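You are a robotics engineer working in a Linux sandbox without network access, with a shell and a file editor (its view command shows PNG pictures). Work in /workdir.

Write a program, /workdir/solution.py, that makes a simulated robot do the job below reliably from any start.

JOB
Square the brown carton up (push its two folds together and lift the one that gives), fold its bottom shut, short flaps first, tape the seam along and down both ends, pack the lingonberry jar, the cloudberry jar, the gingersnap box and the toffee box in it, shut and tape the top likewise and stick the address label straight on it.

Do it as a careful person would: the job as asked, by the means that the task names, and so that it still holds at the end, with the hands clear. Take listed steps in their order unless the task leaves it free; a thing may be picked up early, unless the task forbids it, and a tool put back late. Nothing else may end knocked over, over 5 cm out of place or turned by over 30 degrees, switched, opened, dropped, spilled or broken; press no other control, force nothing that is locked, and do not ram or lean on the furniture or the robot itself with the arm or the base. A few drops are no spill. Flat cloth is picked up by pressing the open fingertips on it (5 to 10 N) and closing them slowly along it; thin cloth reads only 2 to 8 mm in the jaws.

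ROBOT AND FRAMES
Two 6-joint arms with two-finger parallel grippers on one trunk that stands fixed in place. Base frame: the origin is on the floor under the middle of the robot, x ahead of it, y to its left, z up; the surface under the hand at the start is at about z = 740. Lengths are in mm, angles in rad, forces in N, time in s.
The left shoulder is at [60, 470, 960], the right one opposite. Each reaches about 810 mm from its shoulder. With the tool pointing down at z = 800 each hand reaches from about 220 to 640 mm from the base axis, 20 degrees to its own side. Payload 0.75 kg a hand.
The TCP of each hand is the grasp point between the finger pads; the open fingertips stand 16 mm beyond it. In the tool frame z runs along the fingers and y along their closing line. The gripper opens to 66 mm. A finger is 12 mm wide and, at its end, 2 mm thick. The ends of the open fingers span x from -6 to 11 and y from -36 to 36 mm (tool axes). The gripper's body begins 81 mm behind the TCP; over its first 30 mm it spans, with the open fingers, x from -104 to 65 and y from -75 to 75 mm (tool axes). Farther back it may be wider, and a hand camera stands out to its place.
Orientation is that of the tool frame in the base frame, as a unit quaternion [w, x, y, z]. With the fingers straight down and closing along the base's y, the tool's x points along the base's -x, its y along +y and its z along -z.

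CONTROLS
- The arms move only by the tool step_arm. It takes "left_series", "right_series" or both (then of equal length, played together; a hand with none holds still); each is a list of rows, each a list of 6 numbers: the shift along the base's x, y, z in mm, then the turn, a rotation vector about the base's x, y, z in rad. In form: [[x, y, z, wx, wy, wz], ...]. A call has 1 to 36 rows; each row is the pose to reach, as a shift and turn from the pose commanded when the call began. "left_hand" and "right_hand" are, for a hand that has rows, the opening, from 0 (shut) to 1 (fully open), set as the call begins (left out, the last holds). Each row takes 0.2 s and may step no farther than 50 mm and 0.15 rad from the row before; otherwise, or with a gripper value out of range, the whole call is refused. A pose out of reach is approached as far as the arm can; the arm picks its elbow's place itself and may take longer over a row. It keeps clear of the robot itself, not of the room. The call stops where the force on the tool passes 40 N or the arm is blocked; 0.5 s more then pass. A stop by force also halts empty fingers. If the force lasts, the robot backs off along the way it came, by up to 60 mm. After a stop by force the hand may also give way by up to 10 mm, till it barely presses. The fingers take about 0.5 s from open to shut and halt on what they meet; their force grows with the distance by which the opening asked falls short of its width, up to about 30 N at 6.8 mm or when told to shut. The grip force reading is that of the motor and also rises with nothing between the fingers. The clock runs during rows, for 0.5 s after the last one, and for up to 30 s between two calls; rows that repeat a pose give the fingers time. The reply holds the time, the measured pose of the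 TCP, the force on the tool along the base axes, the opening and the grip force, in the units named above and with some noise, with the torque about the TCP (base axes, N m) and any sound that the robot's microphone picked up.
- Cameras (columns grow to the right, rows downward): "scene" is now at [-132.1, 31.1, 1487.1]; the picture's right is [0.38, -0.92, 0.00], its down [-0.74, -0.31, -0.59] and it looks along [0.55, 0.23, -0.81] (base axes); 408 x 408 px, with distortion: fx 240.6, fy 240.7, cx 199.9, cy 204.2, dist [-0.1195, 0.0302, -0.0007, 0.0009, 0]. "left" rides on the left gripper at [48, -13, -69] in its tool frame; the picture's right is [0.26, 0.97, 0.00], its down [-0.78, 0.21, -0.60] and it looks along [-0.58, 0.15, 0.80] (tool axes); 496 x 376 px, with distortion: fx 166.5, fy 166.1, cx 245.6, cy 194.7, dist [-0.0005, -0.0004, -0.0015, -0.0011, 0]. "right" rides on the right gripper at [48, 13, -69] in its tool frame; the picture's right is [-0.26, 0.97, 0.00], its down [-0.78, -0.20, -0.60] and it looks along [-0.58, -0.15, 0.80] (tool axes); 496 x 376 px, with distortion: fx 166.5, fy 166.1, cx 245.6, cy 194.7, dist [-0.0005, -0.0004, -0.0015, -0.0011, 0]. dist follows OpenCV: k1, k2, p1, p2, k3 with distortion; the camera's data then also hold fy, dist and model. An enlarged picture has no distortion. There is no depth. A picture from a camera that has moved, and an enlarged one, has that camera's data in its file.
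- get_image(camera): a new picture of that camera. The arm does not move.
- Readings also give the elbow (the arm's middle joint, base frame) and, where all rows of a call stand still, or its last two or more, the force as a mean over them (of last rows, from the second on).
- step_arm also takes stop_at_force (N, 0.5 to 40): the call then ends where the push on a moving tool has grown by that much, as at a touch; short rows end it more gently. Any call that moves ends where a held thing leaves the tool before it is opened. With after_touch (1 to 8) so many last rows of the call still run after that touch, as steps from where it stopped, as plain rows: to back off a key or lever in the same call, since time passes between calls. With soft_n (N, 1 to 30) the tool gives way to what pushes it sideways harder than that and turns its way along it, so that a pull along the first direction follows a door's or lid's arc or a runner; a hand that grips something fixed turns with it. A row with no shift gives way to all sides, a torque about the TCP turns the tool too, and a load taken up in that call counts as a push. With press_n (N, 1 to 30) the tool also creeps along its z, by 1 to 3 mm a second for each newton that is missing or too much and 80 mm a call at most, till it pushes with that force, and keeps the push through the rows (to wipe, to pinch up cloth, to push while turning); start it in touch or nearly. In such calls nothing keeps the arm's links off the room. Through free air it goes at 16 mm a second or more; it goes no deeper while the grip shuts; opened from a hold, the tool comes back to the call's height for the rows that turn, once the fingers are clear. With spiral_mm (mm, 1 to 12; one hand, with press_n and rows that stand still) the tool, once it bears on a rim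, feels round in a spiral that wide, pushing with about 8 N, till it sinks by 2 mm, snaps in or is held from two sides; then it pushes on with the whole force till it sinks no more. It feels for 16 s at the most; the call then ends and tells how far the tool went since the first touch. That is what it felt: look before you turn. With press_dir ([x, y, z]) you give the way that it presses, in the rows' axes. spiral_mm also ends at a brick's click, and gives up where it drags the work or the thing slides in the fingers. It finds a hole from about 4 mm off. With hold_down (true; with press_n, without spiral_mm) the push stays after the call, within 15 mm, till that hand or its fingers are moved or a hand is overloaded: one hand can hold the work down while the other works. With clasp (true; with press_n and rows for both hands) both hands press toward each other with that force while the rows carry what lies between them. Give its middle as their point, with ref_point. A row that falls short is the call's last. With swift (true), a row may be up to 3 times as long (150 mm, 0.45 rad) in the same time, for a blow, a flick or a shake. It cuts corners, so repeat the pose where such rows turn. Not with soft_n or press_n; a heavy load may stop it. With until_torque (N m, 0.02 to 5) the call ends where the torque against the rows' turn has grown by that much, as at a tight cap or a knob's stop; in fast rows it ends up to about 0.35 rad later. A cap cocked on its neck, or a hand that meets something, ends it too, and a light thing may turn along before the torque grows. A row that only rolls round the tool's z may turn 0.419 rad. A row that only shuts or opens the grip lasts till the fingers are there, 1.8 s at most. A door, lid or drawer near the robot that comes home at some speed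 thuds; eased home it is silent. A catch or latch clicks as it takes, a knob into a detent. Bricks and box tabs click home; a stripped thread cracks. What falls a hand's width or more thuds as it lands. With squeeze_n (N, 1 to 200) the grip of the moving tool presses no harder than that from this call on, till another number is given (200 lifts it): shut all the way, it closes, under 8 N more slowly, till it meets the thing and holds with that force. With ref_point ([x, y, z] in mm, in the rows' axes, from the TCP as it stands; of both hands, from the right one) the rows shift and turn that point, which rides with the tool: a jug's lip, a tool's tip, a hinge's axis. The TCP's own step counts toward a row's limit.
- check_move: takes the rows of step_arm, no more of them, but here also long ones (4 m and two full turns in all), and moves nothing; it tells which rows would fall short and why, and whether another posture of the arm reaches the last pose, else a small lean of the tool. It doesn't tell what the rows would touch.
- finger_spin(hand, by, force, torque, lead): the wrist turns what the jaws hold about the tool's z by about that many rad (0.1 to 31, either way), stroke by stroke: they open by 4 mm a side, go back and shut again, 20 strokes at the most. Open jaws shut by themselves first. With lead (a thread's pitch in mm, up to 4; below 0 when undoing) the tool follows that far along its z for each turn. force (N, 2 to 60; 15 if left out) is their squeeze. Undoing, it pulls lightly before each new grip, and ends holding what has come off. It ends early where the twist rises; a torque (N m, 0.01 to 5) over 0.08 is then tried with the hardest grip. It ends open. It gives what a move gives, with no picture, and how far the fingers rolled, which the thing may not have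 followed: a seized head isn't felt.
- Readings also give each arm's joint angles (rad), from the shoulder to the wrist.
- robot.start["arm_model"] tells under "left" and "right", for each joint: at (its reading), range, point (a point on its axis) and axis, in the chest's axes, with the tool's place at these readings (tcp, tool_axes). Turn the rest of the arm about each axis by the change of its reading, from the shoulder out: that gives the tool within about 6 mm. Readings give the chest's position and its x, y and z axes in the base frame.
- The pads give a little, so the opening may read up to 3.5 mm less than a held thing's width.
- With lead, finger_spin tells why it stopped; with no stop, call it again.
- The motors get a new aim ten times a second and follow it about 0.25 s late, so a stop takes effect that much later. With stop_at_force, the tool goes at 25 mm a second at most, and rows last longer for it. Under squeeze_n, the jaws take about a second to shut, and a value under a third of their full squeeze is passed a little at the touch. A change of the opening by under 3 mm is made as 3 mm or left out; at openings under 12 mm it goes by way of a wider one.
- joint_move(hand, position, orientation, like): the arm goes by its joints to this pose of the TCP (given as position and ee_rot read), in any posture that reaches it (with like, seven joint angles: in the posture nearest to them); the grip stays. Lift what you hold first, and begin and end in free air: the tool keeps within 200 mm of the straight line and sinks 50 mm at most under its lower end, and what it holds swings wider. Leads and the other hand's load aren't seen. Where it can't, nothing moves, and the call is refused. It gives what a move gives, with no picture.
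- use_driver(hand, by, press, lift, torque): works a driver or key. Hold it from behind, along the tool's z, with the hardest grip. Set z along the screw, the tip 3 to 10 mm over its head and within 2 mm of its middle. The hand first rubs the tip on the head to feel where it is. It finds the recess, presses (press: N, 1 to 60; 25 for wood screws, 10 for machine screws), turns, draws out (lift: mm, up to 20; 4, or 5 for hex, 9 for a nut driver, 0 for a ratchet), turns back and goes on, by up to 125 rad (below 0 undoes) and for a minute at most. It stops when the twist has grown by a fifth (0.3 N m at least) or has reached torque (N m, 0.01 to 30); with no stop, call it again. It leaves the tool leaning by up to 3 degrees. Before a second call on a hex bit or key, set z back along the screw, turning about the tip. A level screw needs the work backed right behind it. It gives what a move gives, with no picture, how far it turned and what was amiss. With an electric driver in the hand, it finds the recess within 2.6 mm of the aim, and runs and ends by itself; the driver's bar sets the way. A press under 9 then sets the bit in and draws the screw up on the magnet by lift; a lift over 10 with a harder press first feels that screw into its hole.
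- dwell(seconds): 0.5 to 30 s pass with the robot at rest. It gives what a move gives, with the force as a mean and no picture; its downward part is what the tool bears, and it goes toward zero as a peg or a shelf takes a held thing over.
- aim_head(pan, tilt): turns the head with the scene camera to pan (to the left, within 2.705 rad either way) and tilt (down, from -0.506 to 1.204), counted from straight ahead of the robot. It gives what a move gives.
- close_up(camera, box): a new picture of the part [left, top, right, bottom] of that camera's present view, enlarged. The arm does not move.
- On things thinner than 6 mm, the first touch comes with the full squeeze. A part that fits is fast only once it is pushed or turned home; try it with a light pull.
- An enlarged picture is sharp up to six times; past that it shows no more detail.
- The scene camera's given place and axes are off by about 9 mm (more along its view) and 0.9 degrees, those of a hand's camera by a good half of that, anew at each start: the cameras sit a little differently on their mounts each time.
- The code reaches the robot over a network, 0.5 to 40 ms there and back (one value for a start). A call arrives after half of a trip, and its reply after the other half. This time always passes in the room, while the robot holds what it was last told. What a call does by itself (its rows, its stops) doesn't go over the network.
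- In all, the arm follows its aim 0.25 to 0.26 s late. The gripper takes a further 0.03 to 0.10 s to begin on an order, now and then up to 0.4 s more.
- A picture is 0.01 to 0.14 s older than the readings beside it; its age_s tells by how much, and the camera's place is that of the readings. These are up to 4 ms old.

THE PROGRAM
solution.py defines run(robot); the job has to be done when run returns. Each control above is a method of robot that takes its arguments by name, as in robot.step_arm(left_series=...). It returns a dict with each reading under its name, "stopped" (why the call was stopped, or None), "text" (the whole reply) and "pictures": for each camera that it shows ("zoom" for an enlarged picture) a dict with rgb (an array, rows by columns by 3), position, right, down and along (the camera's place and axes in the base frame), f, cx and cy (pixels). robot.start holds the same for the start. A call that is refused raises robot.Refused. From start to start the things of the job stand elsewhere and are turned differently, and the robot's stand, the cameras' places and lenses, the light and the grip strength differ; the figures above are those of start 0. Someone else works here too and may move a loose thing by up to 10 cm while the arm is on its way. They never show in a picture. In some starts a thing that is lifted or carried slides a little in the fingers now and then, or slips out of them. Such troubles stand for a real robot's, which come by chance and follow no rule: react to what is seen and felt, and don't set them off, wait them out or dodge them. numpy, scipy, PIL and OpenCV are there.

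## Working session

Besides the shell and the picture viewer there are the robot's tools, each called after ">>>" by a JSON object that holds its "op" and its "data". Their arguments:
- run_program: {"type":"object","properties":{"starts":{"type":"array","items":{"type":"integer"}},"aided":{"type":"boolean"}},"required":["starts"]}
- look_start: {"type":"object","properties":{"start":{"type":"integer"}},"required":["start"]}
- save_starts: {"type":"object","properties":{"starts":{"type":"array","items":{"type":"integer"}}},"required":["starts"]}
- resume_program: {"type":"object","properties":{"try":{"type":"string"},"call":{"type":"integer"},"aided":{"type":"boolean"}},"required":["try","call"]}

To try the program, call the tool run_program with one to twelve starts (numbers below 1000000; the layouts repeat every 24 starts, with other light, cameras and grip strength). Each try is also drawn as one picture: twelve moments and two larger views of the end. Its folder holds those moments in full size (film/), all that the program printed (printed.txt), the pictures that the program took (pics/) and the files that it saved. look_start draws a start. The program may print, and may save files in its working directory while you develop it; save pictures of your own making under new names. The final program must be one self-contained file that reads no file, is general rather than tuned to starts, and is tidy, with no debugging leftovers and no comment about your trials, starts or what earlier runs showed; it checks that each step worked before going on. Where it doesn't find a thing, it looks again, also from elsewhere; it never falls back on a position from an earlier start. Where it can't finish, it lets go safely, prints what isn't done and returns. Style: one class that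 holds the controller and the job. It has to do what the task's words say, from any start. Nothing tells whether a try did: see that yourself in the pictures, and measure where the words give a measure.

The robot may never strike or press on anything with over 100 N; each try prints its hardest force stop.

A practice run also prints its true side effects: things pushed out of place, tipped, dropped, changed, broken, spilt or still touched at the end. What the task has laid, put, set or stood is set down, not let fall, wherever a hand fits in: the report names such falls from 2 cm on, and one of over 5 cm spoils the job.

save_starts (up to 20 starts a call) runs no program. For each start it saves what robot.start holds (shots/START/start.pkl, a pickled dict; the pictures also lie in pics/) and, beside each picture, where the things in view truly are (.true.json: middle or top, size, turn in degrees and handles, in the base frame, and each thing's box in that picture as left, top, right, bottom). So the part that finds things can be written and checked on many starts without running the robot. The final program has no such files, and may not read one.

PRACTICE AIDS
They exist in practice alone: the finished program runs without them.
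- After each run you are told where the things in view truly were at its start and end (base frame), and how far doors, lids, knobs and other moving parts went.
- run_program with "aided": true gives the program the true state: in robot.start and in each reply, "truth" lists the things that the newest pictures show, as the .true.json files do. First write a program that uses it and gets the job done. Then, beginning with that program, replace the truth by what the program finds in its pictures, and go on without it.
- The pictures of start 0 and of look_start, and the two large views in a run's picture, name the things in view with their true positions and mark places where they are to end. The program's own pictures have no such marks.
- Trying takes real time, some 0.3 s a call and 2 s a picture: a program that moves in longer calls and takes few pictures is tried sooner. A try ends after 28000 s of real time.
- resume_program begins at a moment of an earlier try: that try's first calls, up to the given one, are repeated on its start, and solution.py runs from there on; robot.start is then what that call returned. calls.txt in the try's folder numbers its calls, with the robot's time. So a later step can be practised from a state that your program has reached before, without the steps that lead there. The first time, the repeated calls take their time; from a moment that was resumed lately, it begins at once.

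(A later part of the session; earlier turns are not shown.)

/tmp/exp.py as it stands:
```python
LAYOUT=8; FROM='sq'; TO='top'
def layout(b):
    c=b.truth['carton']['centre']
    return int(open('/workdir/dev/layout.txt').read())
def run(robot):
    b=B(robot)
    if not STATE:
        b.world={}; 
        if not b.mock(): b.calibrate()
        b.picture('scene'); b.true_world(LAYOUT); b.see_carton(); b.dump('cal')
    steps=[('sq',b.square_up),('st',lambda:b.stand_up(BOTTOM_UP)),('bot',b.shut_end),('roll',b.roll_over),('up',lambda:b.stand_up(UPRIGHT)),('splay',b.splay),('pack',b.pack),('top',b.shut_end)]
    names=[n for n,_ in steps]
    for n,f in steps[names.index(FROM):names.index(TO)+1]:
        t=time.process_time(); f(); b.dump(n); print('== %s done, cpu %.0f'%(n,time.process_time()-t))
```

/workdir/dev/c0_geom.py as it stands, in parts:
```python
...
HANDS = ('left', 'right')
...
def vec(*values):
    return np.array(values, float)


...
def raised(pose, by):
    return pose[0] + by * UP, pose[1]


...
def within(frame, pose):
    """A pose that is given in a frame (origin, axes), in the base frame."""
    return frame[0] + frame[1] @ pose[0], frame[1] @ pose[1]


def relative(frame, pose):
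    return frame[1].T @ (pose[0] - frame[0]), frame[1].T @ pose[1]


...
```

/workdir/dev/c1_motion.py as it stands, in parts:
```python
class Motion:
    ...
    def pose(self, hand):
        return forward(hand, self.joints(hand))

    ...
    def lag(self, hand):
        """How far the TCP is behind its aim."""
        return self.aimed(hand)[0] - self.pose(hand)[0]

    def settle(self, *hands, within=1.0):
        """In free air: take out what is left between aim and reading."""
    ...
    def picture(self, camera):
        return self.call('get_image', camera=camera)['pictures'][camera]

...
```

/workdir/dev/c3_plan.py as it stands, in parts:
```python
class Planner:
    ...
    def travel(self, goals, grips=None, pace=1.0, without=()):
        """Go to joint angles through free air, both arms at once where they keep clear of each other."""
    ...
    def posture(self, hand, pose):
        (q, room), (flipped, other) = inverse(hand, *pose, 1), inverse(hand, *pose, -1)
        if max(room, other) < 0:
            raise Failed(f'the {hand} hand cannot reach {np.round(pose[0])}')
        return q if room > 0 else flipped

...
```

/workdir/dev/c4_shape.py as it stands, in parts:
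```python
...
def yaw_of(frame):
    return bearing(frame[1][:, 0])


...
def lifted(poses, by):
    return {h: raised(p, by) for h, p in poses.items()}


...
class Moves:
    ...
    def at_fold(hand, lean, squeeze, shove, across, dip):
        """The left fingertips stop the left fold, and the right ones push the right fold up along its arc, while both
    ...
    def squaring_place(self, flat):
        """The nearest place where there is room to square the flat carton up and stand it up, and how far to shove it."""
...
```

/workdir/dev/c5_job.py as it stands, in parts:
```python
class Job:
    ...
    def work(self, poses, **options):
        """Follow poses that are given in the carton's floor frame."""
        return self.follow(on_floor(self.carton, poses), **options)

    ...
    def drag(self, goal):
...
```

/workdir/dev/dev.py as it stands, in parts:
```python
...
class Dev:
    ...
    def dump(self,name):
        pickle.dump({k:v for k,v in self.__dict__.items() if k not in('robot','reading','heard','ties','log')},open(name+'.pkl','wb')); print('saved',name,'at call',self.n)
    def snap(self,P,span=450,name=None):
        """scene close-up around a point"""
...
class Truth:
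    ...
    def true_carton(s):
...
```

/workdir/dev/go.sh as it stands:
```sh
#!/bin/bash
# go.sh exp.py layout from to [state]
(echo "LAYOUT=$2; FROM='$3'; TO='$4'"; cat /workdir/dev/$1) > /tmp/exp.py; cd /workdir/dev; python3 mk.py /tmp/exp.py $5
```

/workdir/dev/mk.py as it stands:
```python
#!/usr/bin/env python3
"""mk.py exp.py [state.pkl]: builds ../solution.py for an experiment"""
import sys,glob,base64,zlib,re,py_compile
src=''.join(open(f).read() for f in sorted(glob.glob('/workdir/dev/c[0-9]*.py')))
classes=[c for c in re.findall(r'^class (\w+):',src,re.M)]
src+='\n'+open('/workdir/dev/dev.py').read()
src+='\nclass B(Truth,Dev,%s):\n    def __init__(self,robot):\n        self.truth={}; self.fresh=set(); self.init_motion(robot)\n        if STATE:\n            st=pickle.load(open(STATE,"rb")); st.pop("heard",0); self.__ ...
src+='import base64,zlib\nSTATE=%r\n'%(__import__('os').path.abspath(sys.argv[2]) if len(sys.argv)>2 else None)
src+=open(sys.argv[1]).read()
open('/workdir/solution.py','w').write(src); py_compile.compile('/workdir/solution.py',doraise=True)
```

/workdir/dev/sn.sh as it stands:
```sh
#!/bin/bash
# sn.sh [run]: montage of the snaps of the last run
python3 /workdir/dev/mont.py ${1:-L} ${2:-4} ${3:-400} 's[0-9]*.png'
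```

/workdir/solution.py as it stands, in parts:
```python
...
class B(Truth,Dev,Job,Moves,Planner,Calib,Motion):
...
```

```bash
cd /workdir/runs; for r in 020 021 022 023; do echo == $r; awk '/^STATE=/{f=1} f' ${r}_start*/solution.py | cut -c1-230 | tail -22; cut -c1-170 ${r}_start*/printed.txt | tail -14; done; ../dev/sn.sh L 4 400
```

```text
== 020
        ok=b.follow({'right':[C(10,i)]},stride=3,rest=2); b.picture('scene')
        print('  ',i,'lag',b.lag('left'),b.lag('right'),'F',b.reading['left_ft_force'][1],b.reading['right_ft_force'][1],'t',b.truth['left wall']['now'])
        if b.truth['left wall']['now']>5 or not ok: break
    T=np.linspace(15,88,16)
    b.follow({'right':[C(t,np.interp(t,[10,35,60],[i,7,2])) for t in T],'left':[L(-97-np.interp(t,[45,88],[0,5]),1,np.interp(t,[30,80],[62,42])) for t in T]},stride=12); b.show(*HANDS)
    b.snap(W(70,0,50),520,'t88'); b.cs()
    b.follow({'right':[C(70,0),C(50,-5),C(40,-30)]}); b.snap(W(70,0,50),520,'rel1'); b.cs(); b.dump('rel1')
    t1=max(25,b.truth['left wall']['now'])
    sg=1 if tool(yaw+180,35,90)[2,1]>0 else -1
    def V(t,gap,w=44):
        # jaws astride the corner
        d=(w/2-3.5*cs(t/2)[0]*0-3.5/cs(t/2)[0])/math.tan(math.radians(t/2))-gap
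        P=vec(100+140*cs(t)[0],4+140*cs(t)[1])-d*vec(*cs(t/2))
        return at(W(P[0],0,P[1]),tool(yaw+180,max(t/2,30),90),(2,0,16))
    b.follow({'right':[V(t1,70)]},grips={'right':44}); b.follow({'right':[V(t1,5)]},stride=10); b.show(*HANDS); b.snap(W(70,0,50),520,'v'); b.cs()
    b.follow({'right':[V(t,-2) for t in np.linspace(t1,90,10)]},stride=12); b.show(*HANDS); b.snap(W(70,0,50),520,'v90'); b.cs()
    b.follow({'left':[L(-130,40,42),L(-220,150,42)]}); b.picture('scene'); b.cs()
    for t0,t1 in ((90,110),(110,135),(135,95)):
        b.follow({'right':[V(t,-2) for t in np.linspace(t0,t1,5)[1:]]},stride=12); b.show('right')
        b.snap(W(0,0,50),520,'t%d'%t1); b.cs()
    b.follow({'right':[V(90,80)]}); b.snap(W(0,0,50),520,'rel'); b.cs()
    b.dump('rel')
28  l p [403.3 -39.3 759.3] lag [-12.4 -10.9   0.6] rot [-0.5  0.3 -1.3] F [ 4. 11.  0.] w 65.9 0.0
28  r p [ 417.1 -289.3  892.6] lag [-16.7  23.6 -10.8] rot [0.8 2.5 3.1] F [ -5. -32.  13.] w 49.0 28.4
29  44s ([404.0, -152.0, 768.0], -87.0, 15) baBF=0 baTF=0 baW=139 frBF=0 frTF=0 leBF=0 leTF=0 leW=41 riBF=0
STOP 30 stopped in row 4 (right hand): the held thing left the tool; the commanded pose is now the measured one
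31  46s ([394.0, -121.0, 771.0], -88.0, 17) baBF=0 baTF=0 baW=147 frBF=0 frTF=0 leBF=0 leTF=0 leW=32 riBF=0
32  r p [ 407.4 -233.   885.1] lag [-8.5 11.4 -7.1] rot [0.  1.6 1.2] F [-10. -17.   9.] w 46.1 12.2
33  48s ([397.0, -89.0, 772.0], -88.0, 18) baBF=0 baTF=0 baW=152 frBF=0 frTF=0 leBF=0 leTF=0 leW=27 riBF=0
STOP 34 stopped in row 4 (right hand): the force on the tool passed its limit at 49 N (the readings are from after the stop); the commanded pose is now the measured one
34  r p [ 417.4 -230.4  890.5] lag [0. 0. 0.] rot [0. 0. 0.] F [ 4. -4.  8.] w 43.6 15.2
35  50s ([402.0, -81.0, 782.0], -87.0, 24) baBF=0 baTF=0 baW=163 frBF=0 frTF=-1 leBF=0 leTF=2 leW=17 riBF=0
36  r p [ 398.  -252.6  883.2] lag [ 2.  -2.2 -0.8] rot [-0.2 -0.4  0.2] F [10.  4. -4.] w 45.0 0.4
37  53s ([396.0, -104.0, 773.0], -93.0, 18) baBF=0 baTF=0 baW=156 frBF=0 frTF=-1 leBF=0 leTF=1 leW=23 riBF=0
39  54s ([396.0, -116.0, 742.0], -92.0, 0) baBF=0 baTF=0 baW=168 frBF=0 frTF=0 leBF=0 leTF=1 leW=11
saved rel at call 39
== 021
    def ang(tag):
        b.picture('scene'); print(b.n,tag,'t',b.truth['left wall']['now'],b.truth['carton']['tilt'],'lag',b.lag('left'),b.lag('right'))
    b.swing_to({'left':L(-112,100,62),'right':Rr(252,100)},{'left':66,'right':66})
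    b.follow({'left':[L(-110,12,62)],'right':[Rr(250,20)]})
    b.follow({'left':[L(-110,0,62),L(-97,0,62)],'right':[Rr(248,9),Rr(243,9)]},stride=6); b.show(*HANDS)
    b.follow({'right':[C(2,5),C(10,6)]},stride=3)
    for i in (18,22,26,30,34):
        ok=b.follow({'right':[C(10,i)]},stride=3,rest=2); ang(i)
        if b.truth['left wall']['now']>5 or not ok: break
    T=np.linspace(15,80,16)
    b.follow({'right':[C(t,np.interp(t,[10,35,60],[i,7,2])) for t in T],'left':[L(-97-np.interp(t,[45,88],[0,5]),1,np.interp(t,[30,80],[62,35])) for t in T]},stride=12); ang('80')
    b.dump('t80')
    def back(t): 
        b.follow({'right':[C(u,2) for u in np.arange(t,20,-8)]+[C(20,-10)]},stride=15); ang('rel')
    def up(t):
        u0=b.truth['left wall']['now']
        b.follow({'right':[C(u0,-15)]+[C(u,3) for u in np.linspace(u0,t,10)]},stride=12); ang('up')
    def rel(): b.follow({'right':[(b.aimed('right')[0]+rz(yaw)@vec(150,0,0),b.aimed('right')[1])]},stride=15); ang('rel')
    rel(); up(80); rel(); up(80); b.call('dwell',seconds=20); ang('held'); rel()
    up(92); b.snap(W(0,0,50),520,'t92'); rel()
    up(105); b.snap(W(0,0,50),520,'t105'); rel(); b.snap(W(0,0,50),520,'rel')
    b.dump('rel')
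16 18 t 8.2 1 lag [-5.7 -3.8 -0.1] [-2.1 11.2  2.7]
18 80 t 77.9 2 lag [-5.  -3.   0.7] [-1.1  4.  -1.8]
saved t80 at call 18
20 rel t 26.2 0 lag [-5.1 -2.8  0.5] [-0.  -0.9  2.1]
22 up t 26.4 0 lag [-4.7 -2.7  0.3] [0.9 0.8 3.4]
24 rel t 26.4 0 lag [-4.7 -2.7  0.3] [-1.   0.   1.1]
26 up t 26.5 0 lag [-4.5 -3.   1.5] [0.1 1.3 2.8]
28 held t 26.5 0 lag [-4.1 -2.9  1.4] [-4.  -0.9 -2.1]
30 rel t 26.5 0 lag [-4.1 -2.9  1.4] [-1.   0.3  1.6]
32 up t 26.5 0 lag [-4.1 -2.9  1.4] [0.6 1.5 1.4]
35 rel t 26.5 0 lag [-4.1 -2.9  1.4] [-0.1  0.2  1.8]
37 up t 26.5 0 lag [-4.1 -2.9  1.4] [0.1 1.2 1.8]
40 rel t 26.5 0 lag [-4.1 -2.9  1.4] [-0.3 -0.9  0.7]
saved rel at call 41
== 022
STATE='/workdir/dev/t80.pkl'
def run(robot):
    b=B(robot); O=vec(395,-168,TABLE); yaw=-88; W=lambda x,y,z:O+rz(yaw)@vec(x,y,z)
    cs=lambda t:(math.cos(math.radians(t)),math.sin(math.radians(t)))
    Rr=lambda x,z:at(W(x,0,z),tool(yaw+180,55),(-6,0,16))
    C=lambda t,i:Rr(100+140*cs(t)[0]-i,4+140*cs(t)[1])
    def ang(tag):
        b.picture('scene'); print(b.n,tag,'t',b.truth['left wall']['now'],b.truth['carton']['tilt'],'lag',b.lag('left'),b.lag('right'),np.round(b.reading['right_ft_force']))
    for t in (88,94,100,106,112):
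        ok=b.follow({'right':[C(t,3)]},stride=6); ang(t)
        if not ok: break
    b.snap(W(0,0,50),520,'t105')
    for u in np.arange(t-10,10,-10):
        b.follow({'right':[C(u,2)]},stride=8); ang(u)
    b.snap(W(0,0,50),520,'rel')
22 94 t 94.6 2 lag [-4.9 -2.9  0.7] [-2.1 -0.5 -5.1] [-10.  -5.  10.]
24 100 t 101.4 2 lag [-5.1 -2.8  0.5] [-1.6 -2.2 -5.7] [-10.  -4.   8.]
26 106 t 107.7 3 lag [-5.1 -2.8  0.5] [-1.1 -2.6 -5.9] [-10.  -3.   9.]
28 112 t 114.5 2 lag [-4.7 -2.7  0.3] [-1.3 -1.8 -4.9] [-10.  -4.   9.]
31 102 t 103.2 0 lag [-4.7 -2.7  0.3] [-0.6  0.7  3.2] [13.  4. -6.]
33 92 t 92.1 0 lag [-5.8 -3.4  0.3] [-0.5  0.9  3.1] [12.  3. -3.]
35 82 t 81.4 0 lag [-5.8 -3.4  0.3] [-0.2  0.4  3.2] [12.  2. -4.]
37 72 t 71.4 0 lag [-5.8 -3.4  0.3] [-1.1  0.6  0.9] [3. 2. 4.]
39 62 t 61.2 0 lag [-5.8 -3.4  0.3] [-0.4  0.3  1.2] [2. 1. 4.]
41 52 t 56.6 0 lag [-5.8 -3.4  0.3] [-0.1  0.8  1.2] [2. 1. 3.]
43 42 t 56.6 0 lag [-5.4 -3.2  0.1] [-0.4  0.4  1.1] [3. 1. 5.]
45 32 t 56.6 0 lag [-5.4 -3.2  0.1] [ 1.3 -0.4  1.9] [-3.  1.  4.]
47 22 t 56.6 0 lag [-5.4 -3.2  0.1] [ 1.2 -0.7  1.1] [-9.  3.  4.]
49 12 t 56.6 0 lag [-5.4 -3.2  0.1] [ 0.1 -0.1  0.7] [-9.  2.  4.]
== 023
STATE='/workdir/dev/t80.pkl'
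def run(robot):
    b=B(robot); O=vec(395,-168,TABLE); yaw=-88; W=lambda x,y,z:O+rz(yaw)@vec(x,y,z)
    cs=lambda t:vec(math.cos(math.radians(t)),0,math.sin(math.radians(t)))
    def P(t,al,s2,dl,dr,i=3):
        Bp=vec(100,0,4); u=cs(t-al); n=cs(t-al+90)
        l=Bp+200*cs(180-al)+11*u+(3.5-i)*n; r=Bp+s2*u-(3.5-i-3)*n
        return at(W(*l),tool(yaw,dl),(-6,0,16)),at(W(*r),tool(yaw+180,dr),(-6,0,16))
    def go(L,**k):
        return b.follow({'left':[x[0] for x in L],'right':[x[1] for x in L]},**k)
    def ang(tag):
        b.picture('scene'); print(b.n,tag,'t',b.truth['left wall']['now'],b.truth['carton']['tilt'],'lag',b.lag('left'),b.lag('right'))
    def Q(t): return P(t,np.interp(t,[100,150],[0,32]),np.interp(t,[80,100],[140,128]),np.interp(t,[105,150],[35,15]),50)
    for t in (90,100,110,120,130,140,148):
        ok=go([Q(t-5),Q(t)],stride=6); ang(t)
        if t in(120,148): b.snap(W(0,0,90),560,'t%d'%t)
        if not ok: break
    for u in np.arange(t-10,70,-10):
        go([Q(u)],stride=8); ang(u)
    b.follow({'left':[(b.aimed('left')[0]+vec(0,25,30),b.aimed('left')[1])],'right':[(b.aimed('right')[0]+vec(0,-40,20),b.aimed('right')[1])]}); ang('rel')
    b.snap(W(0,0,50),520,'rel'); b.call('dwell',seconds=30); ang('later'); b.dump('sq')
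29 130 t 56.8 25 lag [ -4.9 -20.1  40.6] [-6.2 13.5 -0.6]
31 140 t 60.7 22 lag [-14.5 -30.8  50.3] [-13.9  22.7  -2.5]
STOP 32 stopped in row 3 (right hand): the force on the tool passed its limit at 41 N (the readings are from after the stop); the commanded pose is now the measured one
33 148 t 61.2 21 lag [0. 0. 0.] [0. 0. 0.]
36 138 t 61.1 20 lag [-17.7 -29.8  43.3] [-13.7  23.3  -0.2]
38 128 t 54.7 26 lag [ -4.1 -17.1  32.7] [-8.9 11.3 -7.9]
40 118 t 52.6 27 lag [-4.2 -8.1 14.5] [-6.9  4.5 -8.7]
42 108 t 51.5 28 lag [-2.4 -0.9 -2.9] [-1.8  0.3 -5.4]
44 98 t 50.5 27 lag [ -4.    2.1 -13.4] [-1.6 -0.9 -4.5]
46 88 t 50.5 20 lag [ -4.4   2.1 -13.3] [-1.9 -1.  -4.5]
48 78 t 50.3 16 lag [ -2.9   2.3 -12.9] [-1.  -0.8 -4.2]
50 rel t 39.5 0 lag [ -3.2   3.4 -12.9] [-1.1 -1.9 -4.2]
53 later t 39.5 0 lag [ -3.4   1.8 -18.1] [ -4.2  -0.2 -10.2]
saved sq at call 53
(1600, 800) 5
```

View /workdir/pics/m.png

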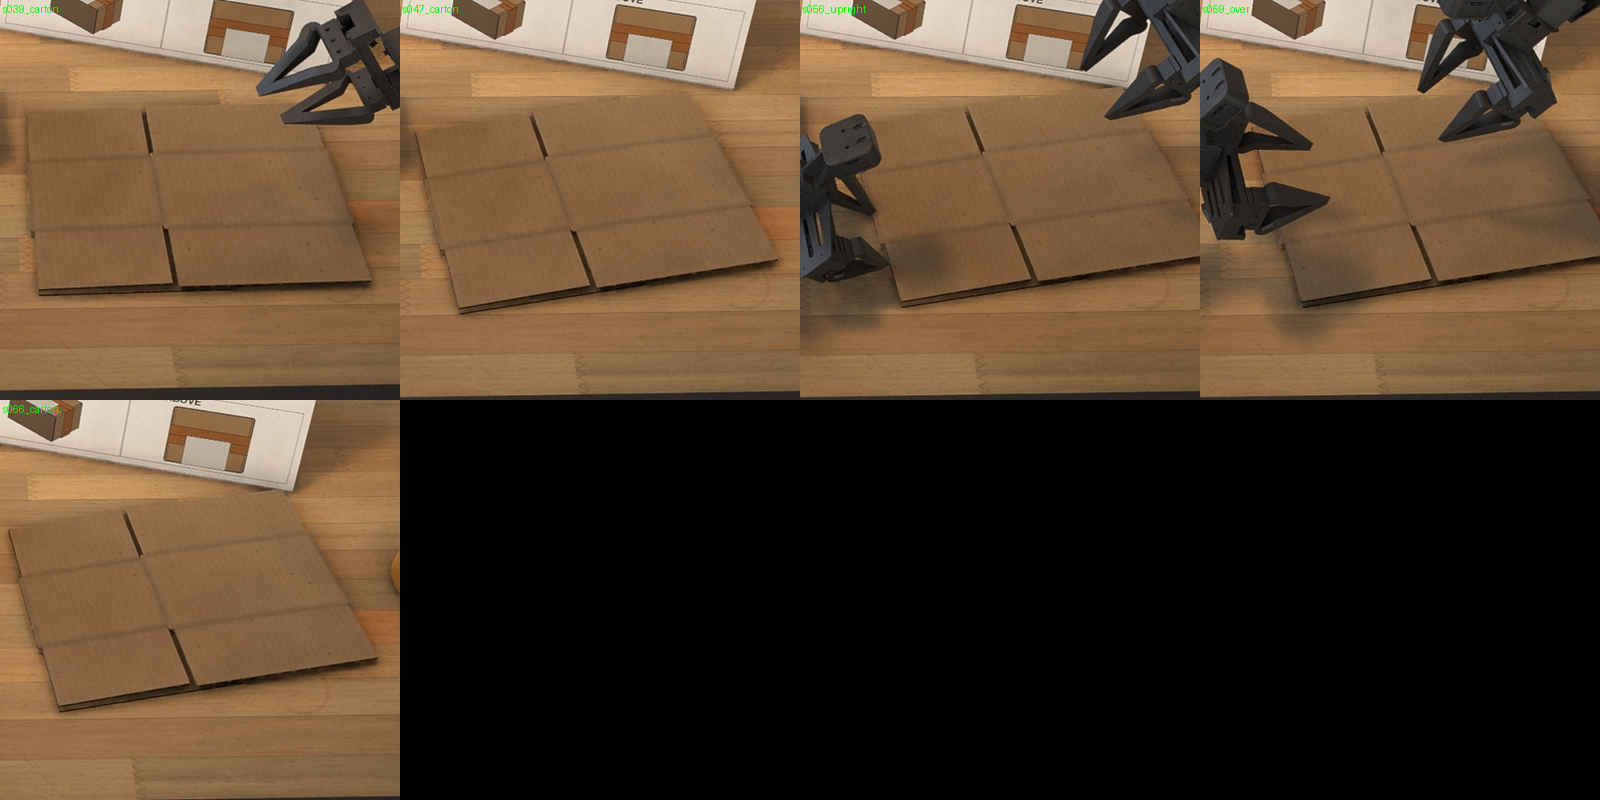

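```bash
cd /workdir/dev; cp ../runs/054_start8/cal.pkl cal8.pkl; cat > f2.py <<'E'
def run(robot):
    b=B(robot); b.picture('scene')
    room,(place,shove)=b.squaring_place(b.carton); b.drag(place); b.dump('drag')
    keys={'left':(-35,62),'right':(20,68)}
    def at(lean,sq,dz=0): 
        p={h:b.at_fold(h,lean,sq,0,*keys[h]) for h in HANDS}; p['right']=raised(p['right'],dz); return p
    def rep(tag,snap=0):
        b.picture('scene'); R=b.carton['floor'][1]; c=b.true_carton()
        tip=lambda h:relative(b.carton['floor'],within(b.pose(h),(vec(-6,0,16),np.eye(3))))[0]
        print(b.n,tag,'t',c['lean'],'cart',relative(b.carton['floor'],c['floor'])[0][:2],round(yaw_of(c['floor'])),'tips',tip('left'),tip('right'),'lag',b.lag('left')@R,b.lag('right')@R,'F',np.round(b.reading['left_ft_force']@R),np.round(b.reading['right_ft_force']@R))
        if snap: b.snap(within(b.carton['floor'],(vec(240,0,10),np.eye(3)))[0],200,tag)
    for key in (((-35,62),(20,68)),):
        keys=dict(zip(HANDS,key))
        b.travel({h:b.posture(h,within(b.carton['floor'],raised(at(2,-10)[h],55))) for h in HANDS},dict.fromkeys(HANDS,66))
        b.work([lifted(at(2,-10),12)]); b.settle(*HANDS); rep('hover')
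        b.work([at(2,-10)],stride=5); rep('down',1)
        b.work([at(2,-10,-6)],stride=5); rep('lower')
        for sq in (0,6,12,18): b.work([at(2,sq,-6)],stride=3); rep('sq%d'%sq,sq==12)
        for lean in (2,4,6,8,10,14): b.work([at(lean,18)],stride=3); rep('lean%d'%lean,lean in(6,14))
E
./go.sh f2.py 8 a a cal8.pkl; OMP_NUM_THREADS=1 python3 mock.py 8
```

```text
 mock ok, 39 s
```

>>> {"op": "resume_program", "data": {"try": "054_start8", "call": 39, "aided": true}}

```text
start 8: the program ran to its end; ended at 87 s after 43 calls; force stops 0; side effects: parcel right is still touched; parcel back is still touched; parcel left is still touched; parcel left bottom is still touched; picture: runs/055_start8/film.png
truly, at the start (base frame, mm): brown carton middle [442.0, -133.0, 742.0], turned -89.0 degrees; lingonberry jar middle [321.0, 153.0, 781.0], turned 87.0 degrees; brown carton inside top [398.0, -134.0, 813.0], turned -89.0 degrees; cloudberry jar middle [327.0, 263.0, 781.0], turned 87.0 degrees; gingersnap box middle [408.0, 148.0, 768.0], turned 87.0 degrees; toffee box middle [414.0, 258.0, 765.0], turned 87.0 degrees; address label middle [518.0, 76.0, 815.0], turned -84.0 degrees; preserve board middle [366.0, 206.0, 744.0], turned 87.0 degrees; label feeder middle [544.0, 79.0, 777.0], turned -84.0 degrees; brown carton left bottom flap middle [360.0, -105.0, 748.0], turned to 0.0 degrees (shut 90.0, open 0.0); brown carton front bottom flap middle [356.0, -135.0, 742.0], turned to 0.0 degrees (shut 90.0, open 0.0); brown carton back bottom flap middle [359.0, -275.0, 751.0], turned to 0.0 degrees (shut 90.0, open 0.0); brown carton left wall middle [442.0, -103.0, 748.0], turned to 2.0 degrees (shut 90.0, open 0.0); brown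 carton back wall middle [445.0, -273.0, 751.0], turned to 178.0 degrees (shut 90.0, open 0.0); brown carton left top flap middle [524.0, -102.0, 748.0], turned to 0.0 degrees (shut 90.0, open 0.0); brown carton front top flap middle [529.0, -132.0, 742.0], turned to 0.0 degrees (shut 90.0, open 0.0)
truly, at the end (base frame, mm): brown carton middle [440.0, -135.0, 750.0], turned -82.0 degrees; lingonberry jar middle [321.0, 153.0, 781.0], turned 87.0 degrees; brown carton inside top [395.0, -135.0, 822.0], turned -82.0 degrees; cloudberry jar middle [327.0, 263.0, 781.0], turned 87.0 degrees; gingersnap box middle [408.0, 148.0, 768.0], turned 87.0 degrees; toffee box middle [414.0, 258.0, 765.0], turned 87.0 degrees; address label middle [518.0, 76.0, 815.0], turned -84.0 degrees; brown carton right wall middle [464.0, -302.0, 768.0], turned to 2.0 degrees (shut 90.0, open 0.0); brown carton left wall middle [436.0, -104.0, 754.0], turned to 2.0 degrees (shut 90.0, open 0.0); brown carton left bottom flap middle [354.0, -116.0, 754.0], turned to 0.2 degrees (shut 90.0, open 0.0); brown carton back wall middle [460.0, -272.0, 772.0], turned to 178.0 degrees (shut 90.0, open 0.0); brown carton right top flap middle [546.0, -290.0, 768.0], turned to -0.0 degrees (shut 90.0, open 0.0); brown carton front bottom flap middle [355.0, -147.0, 751.0], turned to 0.1 degrees (shut 90.0, open 0.0); brown carton right bottom flap middle [383.0, -314.0, 768.0], turned to 0.1 degrees (shut 90.0, open 0.0); brown carton back top flap middle [545.0, -260.0, 772.0], turned to 0.0 degrees (shut 90.0, open 0.0); brown carton left top flap middle [518.0, -93.0, 754.0], turned to 0.0 degrees (shut 90.0, open 0.0)
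truly, parts that move: brown carton left bottom flap turns from 90 (shut) to 0 (open) degrees: 0 at the start, 0 to 0.2 on the way, 0.2 at the end; brown carton front bottom flap turns from 90 (shut) to 0 (open) degrees: 0 at the start, 0 to 0.1 on the way, 0.1 at the end; brown carton back bottom flap turns from 90 (shut) to 0 (open) degrees: 0 at the start, 0 to 0 on the way, 0 at the end; brown carton left wall turns from 90 (shut) to 0 (open) degrees: 2 at the start, 2 to 2 on the way, 2 at the end; brown carton back wall turns from 90 (shut) to 0 (open) degrees: 178 at the start, 178 to 178 on the way, 178 at the end; brown carton left top flap turns from 90 (shut) to 0 (open) degrees: 0 at the start, 0 to 0 on the way, 0 at the end; brown carton front top flap turns from 90 (shut) to 0 (open) degrees: 0 at the start, 0 to 0 on the way, 0 at the end; brown carton back top flap turns from 90 (shut) to 0 (open) degrees: 0 at the start, 0 to 0 on the way, 0 at the end
drag the carton {'left': (-40, 45, 50), 'right': (160, 70, 0)} 17
48 67s carton [ 440. -133.] -81 tilt 0 lean 2.0 [0. 0. 0. 0.]
saved drag at call 48
54 hover t 2.0 cart [0. 0.] -81 tips [-110.3  -35.1   21.8] [249.   18.8  19.3] lag [ 0.3  0.1 -1.4] [0.9 1.2 1.6] F [12.  8. -7.] [ 3. 15. -6.]
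56 down t 2.0 cart [0. 0.] -81 tips [-110.8  -36.7    8.6] [249.2  17.5   7.7] lag [ 0.8  1.7 -0.1] [0.7 2.4 1.2] F [-9. -5.  4.] [-1. -5.  4.]
59 lower t 2.0 cart [0. 0.] -81 tips [-110.8  -36.7    8.6] [248.8  16.8   1.8] lag [ 0.8  1.7 -0.1] [1.1 3.1 1.1] F [-8. -4.  6.] [ -2. -11.   5.]
61 sq0 t 2.0 cart [2.1 0.7] -81 tips [-96.8 -33.4  11.1] [240.6  19.4   0.8] lag [-0.2 -1.5 -2.6] [-0.6  0.6  2. ] F [-14.  -7.   4.] [ 3. 13. -4.]
63 sq6 t 2.0 cart [3.1 0.5] -81 tips [-97.2 -33.6  10. ] [235.1  19.7   1. ] lag [ 0.3 -1.3 -1.5] [-1.2  0.3  1.9] F [-12.  -6.   4.] [ 4. 15. -7.]
65 sq12 t 2.0 cart [2.1 0.7] -81 tips [-97.4 -33.4   9.9] [234.4  20.4   1.2] lag [ 0.4 -1.5 -1.4] [-6.5 -0.3  1.6] F [-14.  -6.   6.] [ 7. 15. -6.]
68 sq18 t 2.0 cart [ 2.  -0.3] -81 tips [-97.  -33.4  10.5] [234.   20.4   1.3] lag [ 0.  -1.5 -2. ] [-12.   -0.3   1.4] F [-14.  -6.   7.] [12. 13. -7.]
70 lean2 t 2.0 cart [ 2.  -0.3] -82 tips [-97.1 -33.5  10.4] [233.1  17.3   3.7] lag [ 0.2 -1.4 -1.9] [-11.    2.6   5. ] F [-14.  -5.   7.] [ 9.  4. -9.]
72 lean4 t 2.0 cart [ 2.  -0.3] -82 tips [-97.1 -33.5  10.4] [233.4  18.6   9.8] lag [ 0.2 -1.4 -1.9] [-11.5   1.4   3.7] F [-13.  -4.   7.] [ 9.  9. -8.]
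74 lean6 t 2.0 cart [ 2.  -0.3] -82 tips [-97.6 -32.4  10.4] [232.8  18.5  13.9] lag [ 0.7 -2.5 -1.9] [-11.4   1.5   4.5] F [-13.  -5.   8.] [ 9.  8. -8.]
77 lean8 t 2.0 cart [ 2.  -0.3] -82 tips [-97.1 -32.   11. ] [233.2  18.4  18.3] lag [ 0.1 -2.9 -2.5] [-12.3   1.6   5. ] F [-12.  -4.   7.] [ 9.  8. -8.]
79 lean10 t 2.0 cart [ 2.  -0.3] -82 tips [-97.3 -32.3  10.9] [232.6  18.6  23.1] lag [ 0.4 -2.6 -2.4] [-12.5   1.4   5. ] F [-12.  -3.   7.] [ 9.  8. -7.]
81 lean14 t 2.0 cart [ 2.  -0.3] -82 tips [-97.3 -32.3  10.9] [231.8  19.   32.9] lag [ 0.4 -2.6 -2.4] [-13.6   1.    4.7] F [-13.  -4.   8.] [ 7. -4. -7.]
```

```bash
cd /workdir/runs; for r in 017 018 019 020; do echo == $r; awk '/^STATE=/{f=1} f' ${r}_start*/solution.py | cut -c1-200 | head -18; cut -c1-150 ${r}_start*/printed.txt | head -14; done; ../dev/sn.sh L 4 400; cp 055_start8/drag.pkl ../dev/drag55.pkl
```

```text
== 017
STATE='/workdir/dev/drag16.pkl'
def run(robot):
    b=B(robot); b.picture('scene')
    W,yaw=cframe(b)
    L=lambda x,z,dip:at(W(x,0,z),tool(yaw,dip),(9,0,15))
    def Rr(x,z,dip): return at(W(x,0,z),tool(yaw+180,dip,90),(0,-33*sg,15))
    sg=1 if tool(yaw+180,35,90)[2,1]>0 else -1
    def arc(t,s,dip,dx,i=0):
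        c,n=math.cos(math.radians(t)),math.sin(math.radians(t))
        return Rr(dx+100+(140-s)*c+(4-i)*n,4+(140-s)*n-(4-i)*c,dip)
    b.swing_to({'left':L(-125,120,70),'right':Rr(262,120,65)},{'left':66,'right':66})
    b.follow({'left':[L(-122,15,70)],'right':[Rr(256,15,65)]}); b.settle(*HANDS)
    b.follow({'left':[L(-122,1.5,70),L(-112,1.5,70)],'right':[Rr(254,2,65),Rr(235,2,65)]},stride=6); b.show(*HANDS)
    b.snap(W(70,0,50),520,'a'); b.cs()
    dx=lambda t:50*(1-math.cos(math.radians(t)))
    for t0,t1 in ((5,20),(20,50),(50,90)):
        T=np.linspace(t0,t1,5)
        b.follow({'right':[arc(t,5+t*.2,65-t*20/90,dx(t)) for t in T],'left':[L(dx(t)-112,1.5,70-t*28/90) for t in T]},stride=8); b.show(*HANDS)
16  l p [394.  -57.4 759.5] lag [-2.8 -2.  -0.8] rot [-0.1  0.1  0. ] F [-10.  18.   6.] w 65.9 0.0
16  r p [ 403.2 -380.7  770.3] lag [-0.8  1.4 -0.8] rot [-0.  -0.1  0.4] F [ 5. -2.  1.] w 65.9 0.0
17  24s ([395.0, -168.0, 742.0], -88.0, 0) baBF=0 baTF=0 baW=178 frBF=0 frTF=0 leBF=0 leTF=0 leW=2
18  l p [395.9 -55.6 759.1] lag [-4.6 -4.9 -0.1] rot [-0.8 -0.1 -0.1] F [ 9. -9. -2.] w 65.9 0.0
18  r p [ 404.2 -378.8  811.5] lag [-2.   4.8  2.9] rot [ 0.7 -0.2  0.4] F [-3. -5. -8.] w 65.9 0.3
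19  27s ([396.0, -167.0, 754.0], -88.0, 6) baBF=0 baTF=0 baW=178 frBF=0 frTF=0 leBF=0 leTF=0 leW=2
20  l p [396.  -71.6 763.3] lag [-4.3 -0.9 -4.4] rot [ 0.   0.4 -0.3] F [ 4. -3.  0.] w 65.9 0.0
20  r p [ 403.  -353.4  866.7] lag [-1.6  2.1  2. ] rot [ 0.4 -0.1  0.6] F [ 4. -1. -6.] w 65.9 0.1
21  30s ([397.0, -180.0, 783.0], -88.0, 20) baBF=0 baTF=0 baW=178 frBF=0 frTF=0 leBF=0 leTF=0 leW=2
22  l p [400.1 -95.9 760.2] lag [-7.4 -5.  -1.9] rot [-0.3  0.5  0.1] F [-7. 19. 13.] w 65.9 0.0
22  r p [ 404.3 -320.3  894.3] lag [-4.4 11.1  0.6] rot [1.2 0.6 0.8] F [  4. -15.  10.] w 65.9 0.0
23  32s ([400.0, -197.0, 792.0], -88.0, 31) baBF=0 baTF=0 baW=178 frBF=0 frTF=0 leBF=0 leTF=0 leW=2
24  l p [401.1 -95.9 760.5] lag [-8.4 -5.  -2.3] rot [-0.2  0.4 -0.2] F [-6. 19. 14.] w 65.9 0.1
24  r p [ 409.7 -328.6  880.8] lag [-9.8 19.4 -4.8] rot [1.6 1.9 1.6] F [  3. -27.  19.] w 65.9 0.1
== 018
STATE='/workdir/dev/drag16.pkl'
def run(robot):
    b=B(robot); b.picture('scene')
    W,yaw=cframe(b)
    L=lambda x,z,dip:at(W(x,0,z),tool(yaw,dip),(9,0,15))
    def Rr(x,z,dip): return at(W(x,0,z),tool(yaw+180,dip,90),(0,-33*sg,15))
    sg=1 if tool(yaw+180,35,90)[2,1]>0 else -1
    def arc(t,s,dip,dx,i=0):
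        c,n=math.cos(math.radians(t)),math.sin(math.radians(t))
        return Rr(dx+100+(140-s)*c+(4-i)*n,4+(140-s)*n-(4-i)*c,dip)
    b.swing_to({'left':L(-125,120,70),'right':Rr(262,120,72)},{'left':66,'right':66})
    b.follow({'left':[L(-122,15,70)],'right':[Rr(256,15,72)]}); b.settle(*HANDS)
    b.follow({'left':[L(-122,2.5,70),L(-112,2.5,70)],'right':[Rr(254,1.5,72),Rr(235,1.5,72)]},stride=6); b.show(*HANDS)
    b.follow({'right':[Rr(233,20,72)]},stride=4); b.show(*HANDS); b.picture('scene'); b.cs()
    for k in range(1,7):
        b.follow({'right':[Rr(233-2*k,20,72)],'left':[L(-112+2*k,2.5,70)]},stride=4); b.show(*HANDS); b.picture('scene'); b.cs()
        if b.truth['left wall']['now']>4: break
    b.snap(W(70,0,50),520,'a'); b.cs()
16  l p [392.8 -58.5 759.3] lag [-1.6 -0.9  0.4] rot [-0.3  0.  -0.3] F [-11.  18.   4.] w 65.9 0.1
16  r p [ 403.8 -390.1  766.4] lag [-1.5 14.  -0.4] rot [ 0.6 -0.3  2. ] F [-14. -18.  21.] w 65.9 0.1
17  l p [392.9 -58.6 759.5] lag [-1.7 -0.8  0.2] rot [-0.3  0.  -0.3] F [-10.  16.   6.] w 65.9 0.1
17  r p [ 402.2 -377.8  781.2] lag [-0.   3.7  3.3] rot [ 0.4 -0.6  0.2] F [-2. -4. -9.] w 65.9 0.1
18  26s ([395.0, -169.0, 746.0], -88.0, 2) baBF=0 baTF=0 baW=178 frBF=0 frTF=0 leBF=0 leTF=0 leW=2
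19  l p [393.  -58.4 758.9] lag [-1.7 -3.   0.8] rot [-0.5 -0.  -0.1] F [-14.  22.   6.] w 65.9 0.0
19  r p [ 403.  -377.3  781.8] lag [-0.9  5.1  2.7] rot [ 0.5 -0.5  0.2] F [-2. -7. -8.] w 65.9 0.3
20  26s ([396.0, -168.0, 746.0], -88.0, 3) baBF=0 baTF=0 baW=178 frBF=0 frTF=0 leBF=0 leTF=0 leW=2
21  l p [394.  -59.  759.7] lag [-2.6 -4.4 -0.1] rot [-0.7  0.1  0. ] F [-14.  25.   8.] w 65.9 0.1
21  r p [ 403.8 -377.4  782.1] lag [-1.8  7.3  2.4] rot [ 0.5 -0.4  0.3] F [-3. -8. -5.] w 65.9 0.3
22  27s ([396.0, -169.0, 746.0], -88.0, 3) baBF=0 baTF=0 baW=178 frBF=0 frTF=0 leBF=0 leTF=0 leW=2
23  l p [395.3 -59.8 759. ] lag [-3.9 -5.6  0.7] rot [-1.   0.1 -0.1] F [-16.  29.  10.] w 65.9 0.2
23  r p [ 405.1 -377.9  781.9] lag [-3.1  9.8  2.6] rot [ 0.7 -0.1  0.5] F [ -3. -12.  -2.] w 65.9 0.8
24  28s ([398.0, -169.0, 746.0], -88.0, 3) baBF=0 baTF=0 baW=178 frBF=0 frTF=0 leBF=0 leTF=0 leW=2
== 019
STATE='/workdir/dev/drag16.pkl'
def run(robot):
    b=B(robot)
    for dl,a,dr,c in ((62,-1,55,9),(62,-1,55,12),(62,-1,55,6.5),(45,-1,55,9),(80,0,55,9)):
        b.picture('scene'); W,yaw=cframe(b)
        RL,RR=tool(yaw,dl),tool(yaw+180,dr)
        fwd=lambda d:10*math.sin(math.radians(d))
        L=lambda x,z:at(W(x-fwd(dl),0,z),RL,(8,0,14))
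        Rr=lambda x,z:at(W(x,0,z),RR,(-2,0,14))
        if b.pose('left')[0][2]>850: b.swing_to({'left':L(-115,100),'right':Rr(255,100)},{'left':66,'right':66})
        b.follow({'left':[L(-113,12)],'right':[Rr(252,20)]})
        b.follow({'left':[L(-113,a),L(-105,a)],'right':[Rr(250,c),Rr(246,c)]},stride=6); b.settle('right',within=.6); b.show(*HANDS)
        b.follow({'left':[L(-99,a)],'right':[Rr(237,c)]},stride=3)
        b.follow({'right':[Rr(236,c+22)]},stride=4)
        print('try',dl,a,dr,c)
        for k in range(0,7):
            ok=b.follow({'right':[Rr(236-3*k,c+22)],'left':[L(-99+k,a)]},stride=4); b.picture('scene')
            print('  ',k,'lag',b.lag('left'),b.lag('right'),'F',b.reading['left_ft_force'][1],b.reading['right_ft_force'][1],'t',b.truth['left wall']['now'],b.truth['carton']['centre'][2])
16  l p [395.2 -53.9 759.6] lag [-4.2 -0.8 -4.5] rot [ 0.2  0.3 -0.1] F [-4. 12. 10.] w 65.9 0.1
16  r p [ 401.2 -423.1  758.8] lag [ 2.7 -0.5  0.5] rot [-0.2 -0.4  0.1] F [10. -1. -6.] w 65.9 0.1
try 62 -1 55 9
   0 lag [-5.5 -1.4 -4.5] [0.2 6.  3.7] F 16.1 -9.1 t 2.0 747.0
   1 lag [-7.1 -2.8 -4.4] [-0.2  8.3  3. ] F 21.5 -13.0 t 2.0 747.0
   2 lag [-8.1 -3.8 -4.5] [-0.3 11.4  3. ] F 23.7 -13.8 t 2.0 747.0
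   3 lag [-9.8 -5.2 -5.1] [-1.8 13.4  2.6] F 24.3 -17.3 t 2.5 747.0
   4 lag [-9.4 -6.4 -4.4] [-2.4 14.7  2. ] F 25.1 -18.6 t 9.9 743.0
28  l p [400.8 -58.3 759.5] lag [-9.4 -6.4 -4.4] rot [-0.3  0.7 -0. ] F [-11.  25.  11.] w 65.9 0.0
28  r p [ 405.6 -416.2  779.3] lag [-2.4 14.7  2. ] rot [1.2 0.8 0.5] F [ 11. -19.  -6.] w 65.9 0.0
30  33s ([394.0, -170.0, 742.0], -88.0, 0) baBF=0 baTF=0 baW=178 frBF=0 frTF=0 leBF=0 leTF=0 leW=2
36  l p [394.6 -55.8 759.9] lag [-4.5 -1.  -4.8] rot [ 0.2  0.2 -0.4] F [-8. 14.  5.] w 65.9 0.1
36  r p [ 403.5 -424.8  762.6] lag [-0.6 -0.8 -0.3] rot [-0.   0.3 -0.3] F [-0. -0. -8.] w 65.9 0.1
try 62 -1 55 12
== 020
STATE='/workdir/dev/drag16.pkl'
def run(robot):
    b=B(robot); b.picture('scene'); W,yaw=cframe(b)
    cs=lambda t:(math.cos(math.radians(t)),math.sin(math.radians(t)))
    L=lambda x,z,dl:at(W(x-17*cs(dl)[1],0,z),tool(yaw,dl),(11,0,16))
    Rr=lambda x,z:at(W(x,0,z),tool(yaw+180,55),(-6,0,16))
    C=lambda t,i:Rr(100+140*cs(t)[0]-i,4+140*cs(t)[1])
    b.swing_to({'left':L(-112,100,62),'right':Rr(252,100)},{'left':66,'right':66})
    b.follow({'left':[L(-110,12,62)],'right':[Rr(250,20)]})
    b.follow({'left':[L(-110,0,62),L(-97,0,62)],'right':[Rr(248,9),Rr(243,9)]},stride=6); b.show(*HANDS)
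    b.follow({'right':[C(2,5),C(10,6)]},stride=3)
    for i in (14,18,22,26,30,34):
        ok=b.follow({'right':[C(10,i)]},stride=3,rest=2); b.picture('scene')
        print('  ',i,'lag',b.lag('left'),b.lag('right'),'F',b.reading['left_ft_force'][1],b.reading['right_ft_force'][1],'t',b.truth['left wall']['now'])
        if b.truth['left wall']['now']>5 or not ok: break
    T=np.linspace(15,88,16)
    b.follow({'right':[C(t,np.interp(t,[10,35,60],[i,7,2])) for t in T],'left':[L(-97-np.interp(t,[45,88],[0,5]),1,np.interp(t,[30,80],[62,42])) for t in T]},stride=12); b.show(*HANDS)
    b.snap(W(70,0,50),520,'t88'); b.cs()
13  l p [393.5 -58.6 760.6] lag [-2.3  0.3 -1.3] rot [ 0.2  0.3 -0.3] F [-10.  14.   5.] w 65.9 0.0
13  r p [ 406.4 -425.5  759.4] lag [-2.5  0.6 -0.8] rot [0.1 0.4 0. ] F [ 6. -2.  0.] w 65.9 0.0
   14 lag [-6.1 -3.4  0.1] [-2.4  9.2  2.2] F 14.4 -12.5 t 2.0
   18 lag [-7.4 -4.  -0.3] [-3.6 12.5  2.1] F 14.0 -16.1 t 2.0
   22 lag [-9.1 -5.2 -0.2] [-4.4 13.7  2.7] F 10.7 -17.4 t 8.3
21  l p [395.2 -47.5 759. ] lag [-4.3 -2.7  0.9] rot [-0.2  0.3 -0.5] F [ 9. -9. -6.] w 65.9 0.0
21  r p [ 401.1 -287.3  897.5] lag [-2.   2.4 -3.9] rot [-0.2  0.6  0.2] F [-10.  -5.   6.] w 65.9 0.2
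22  31s ([390.0, -165.0, 745.0], -88.0, 2) baBF=0 baW=93 frTF=0 leBF=0 leTF=0 leW=86 riBF=0 riTF=0 riW=86
24  34s ([389.0, -165.0, 744.0], -88.0, 1) baBF=0 baW=148 frBF=0 frTF=0 leBF=0 leTF=0 leW=31 riBF=0
saved rel1 at call 24
26  l p [393.1 -47.9 759.9] lag [-2.2 -2.3 -0. ] rot [-0.2  0.2 -0.4] F [ 5. -5. -6.] w 65.9 0.2
26  r p [ 404.7 -345.   808.2] lag [-1.6  1.8  0.6] rot [ 0.1 -0.  -0. ] F [ 4. -1.  4.] w 43.9 0.0
27  40s ([389.0, -164.0, 744.0], -88.0, 2) baBF=0 baTF=0 baW=148 frBF=0 frTF=0 leBF=0 leTF=0 leW=31 riBF=0
28  l p [403.3 -39.3 759.3] lag [-12.4 -10.9   0.6] rot [-0.5  0.3 -1.3] F [ 4. 11.  0.] w 65.9 0.0
(1600, 800) 5
```

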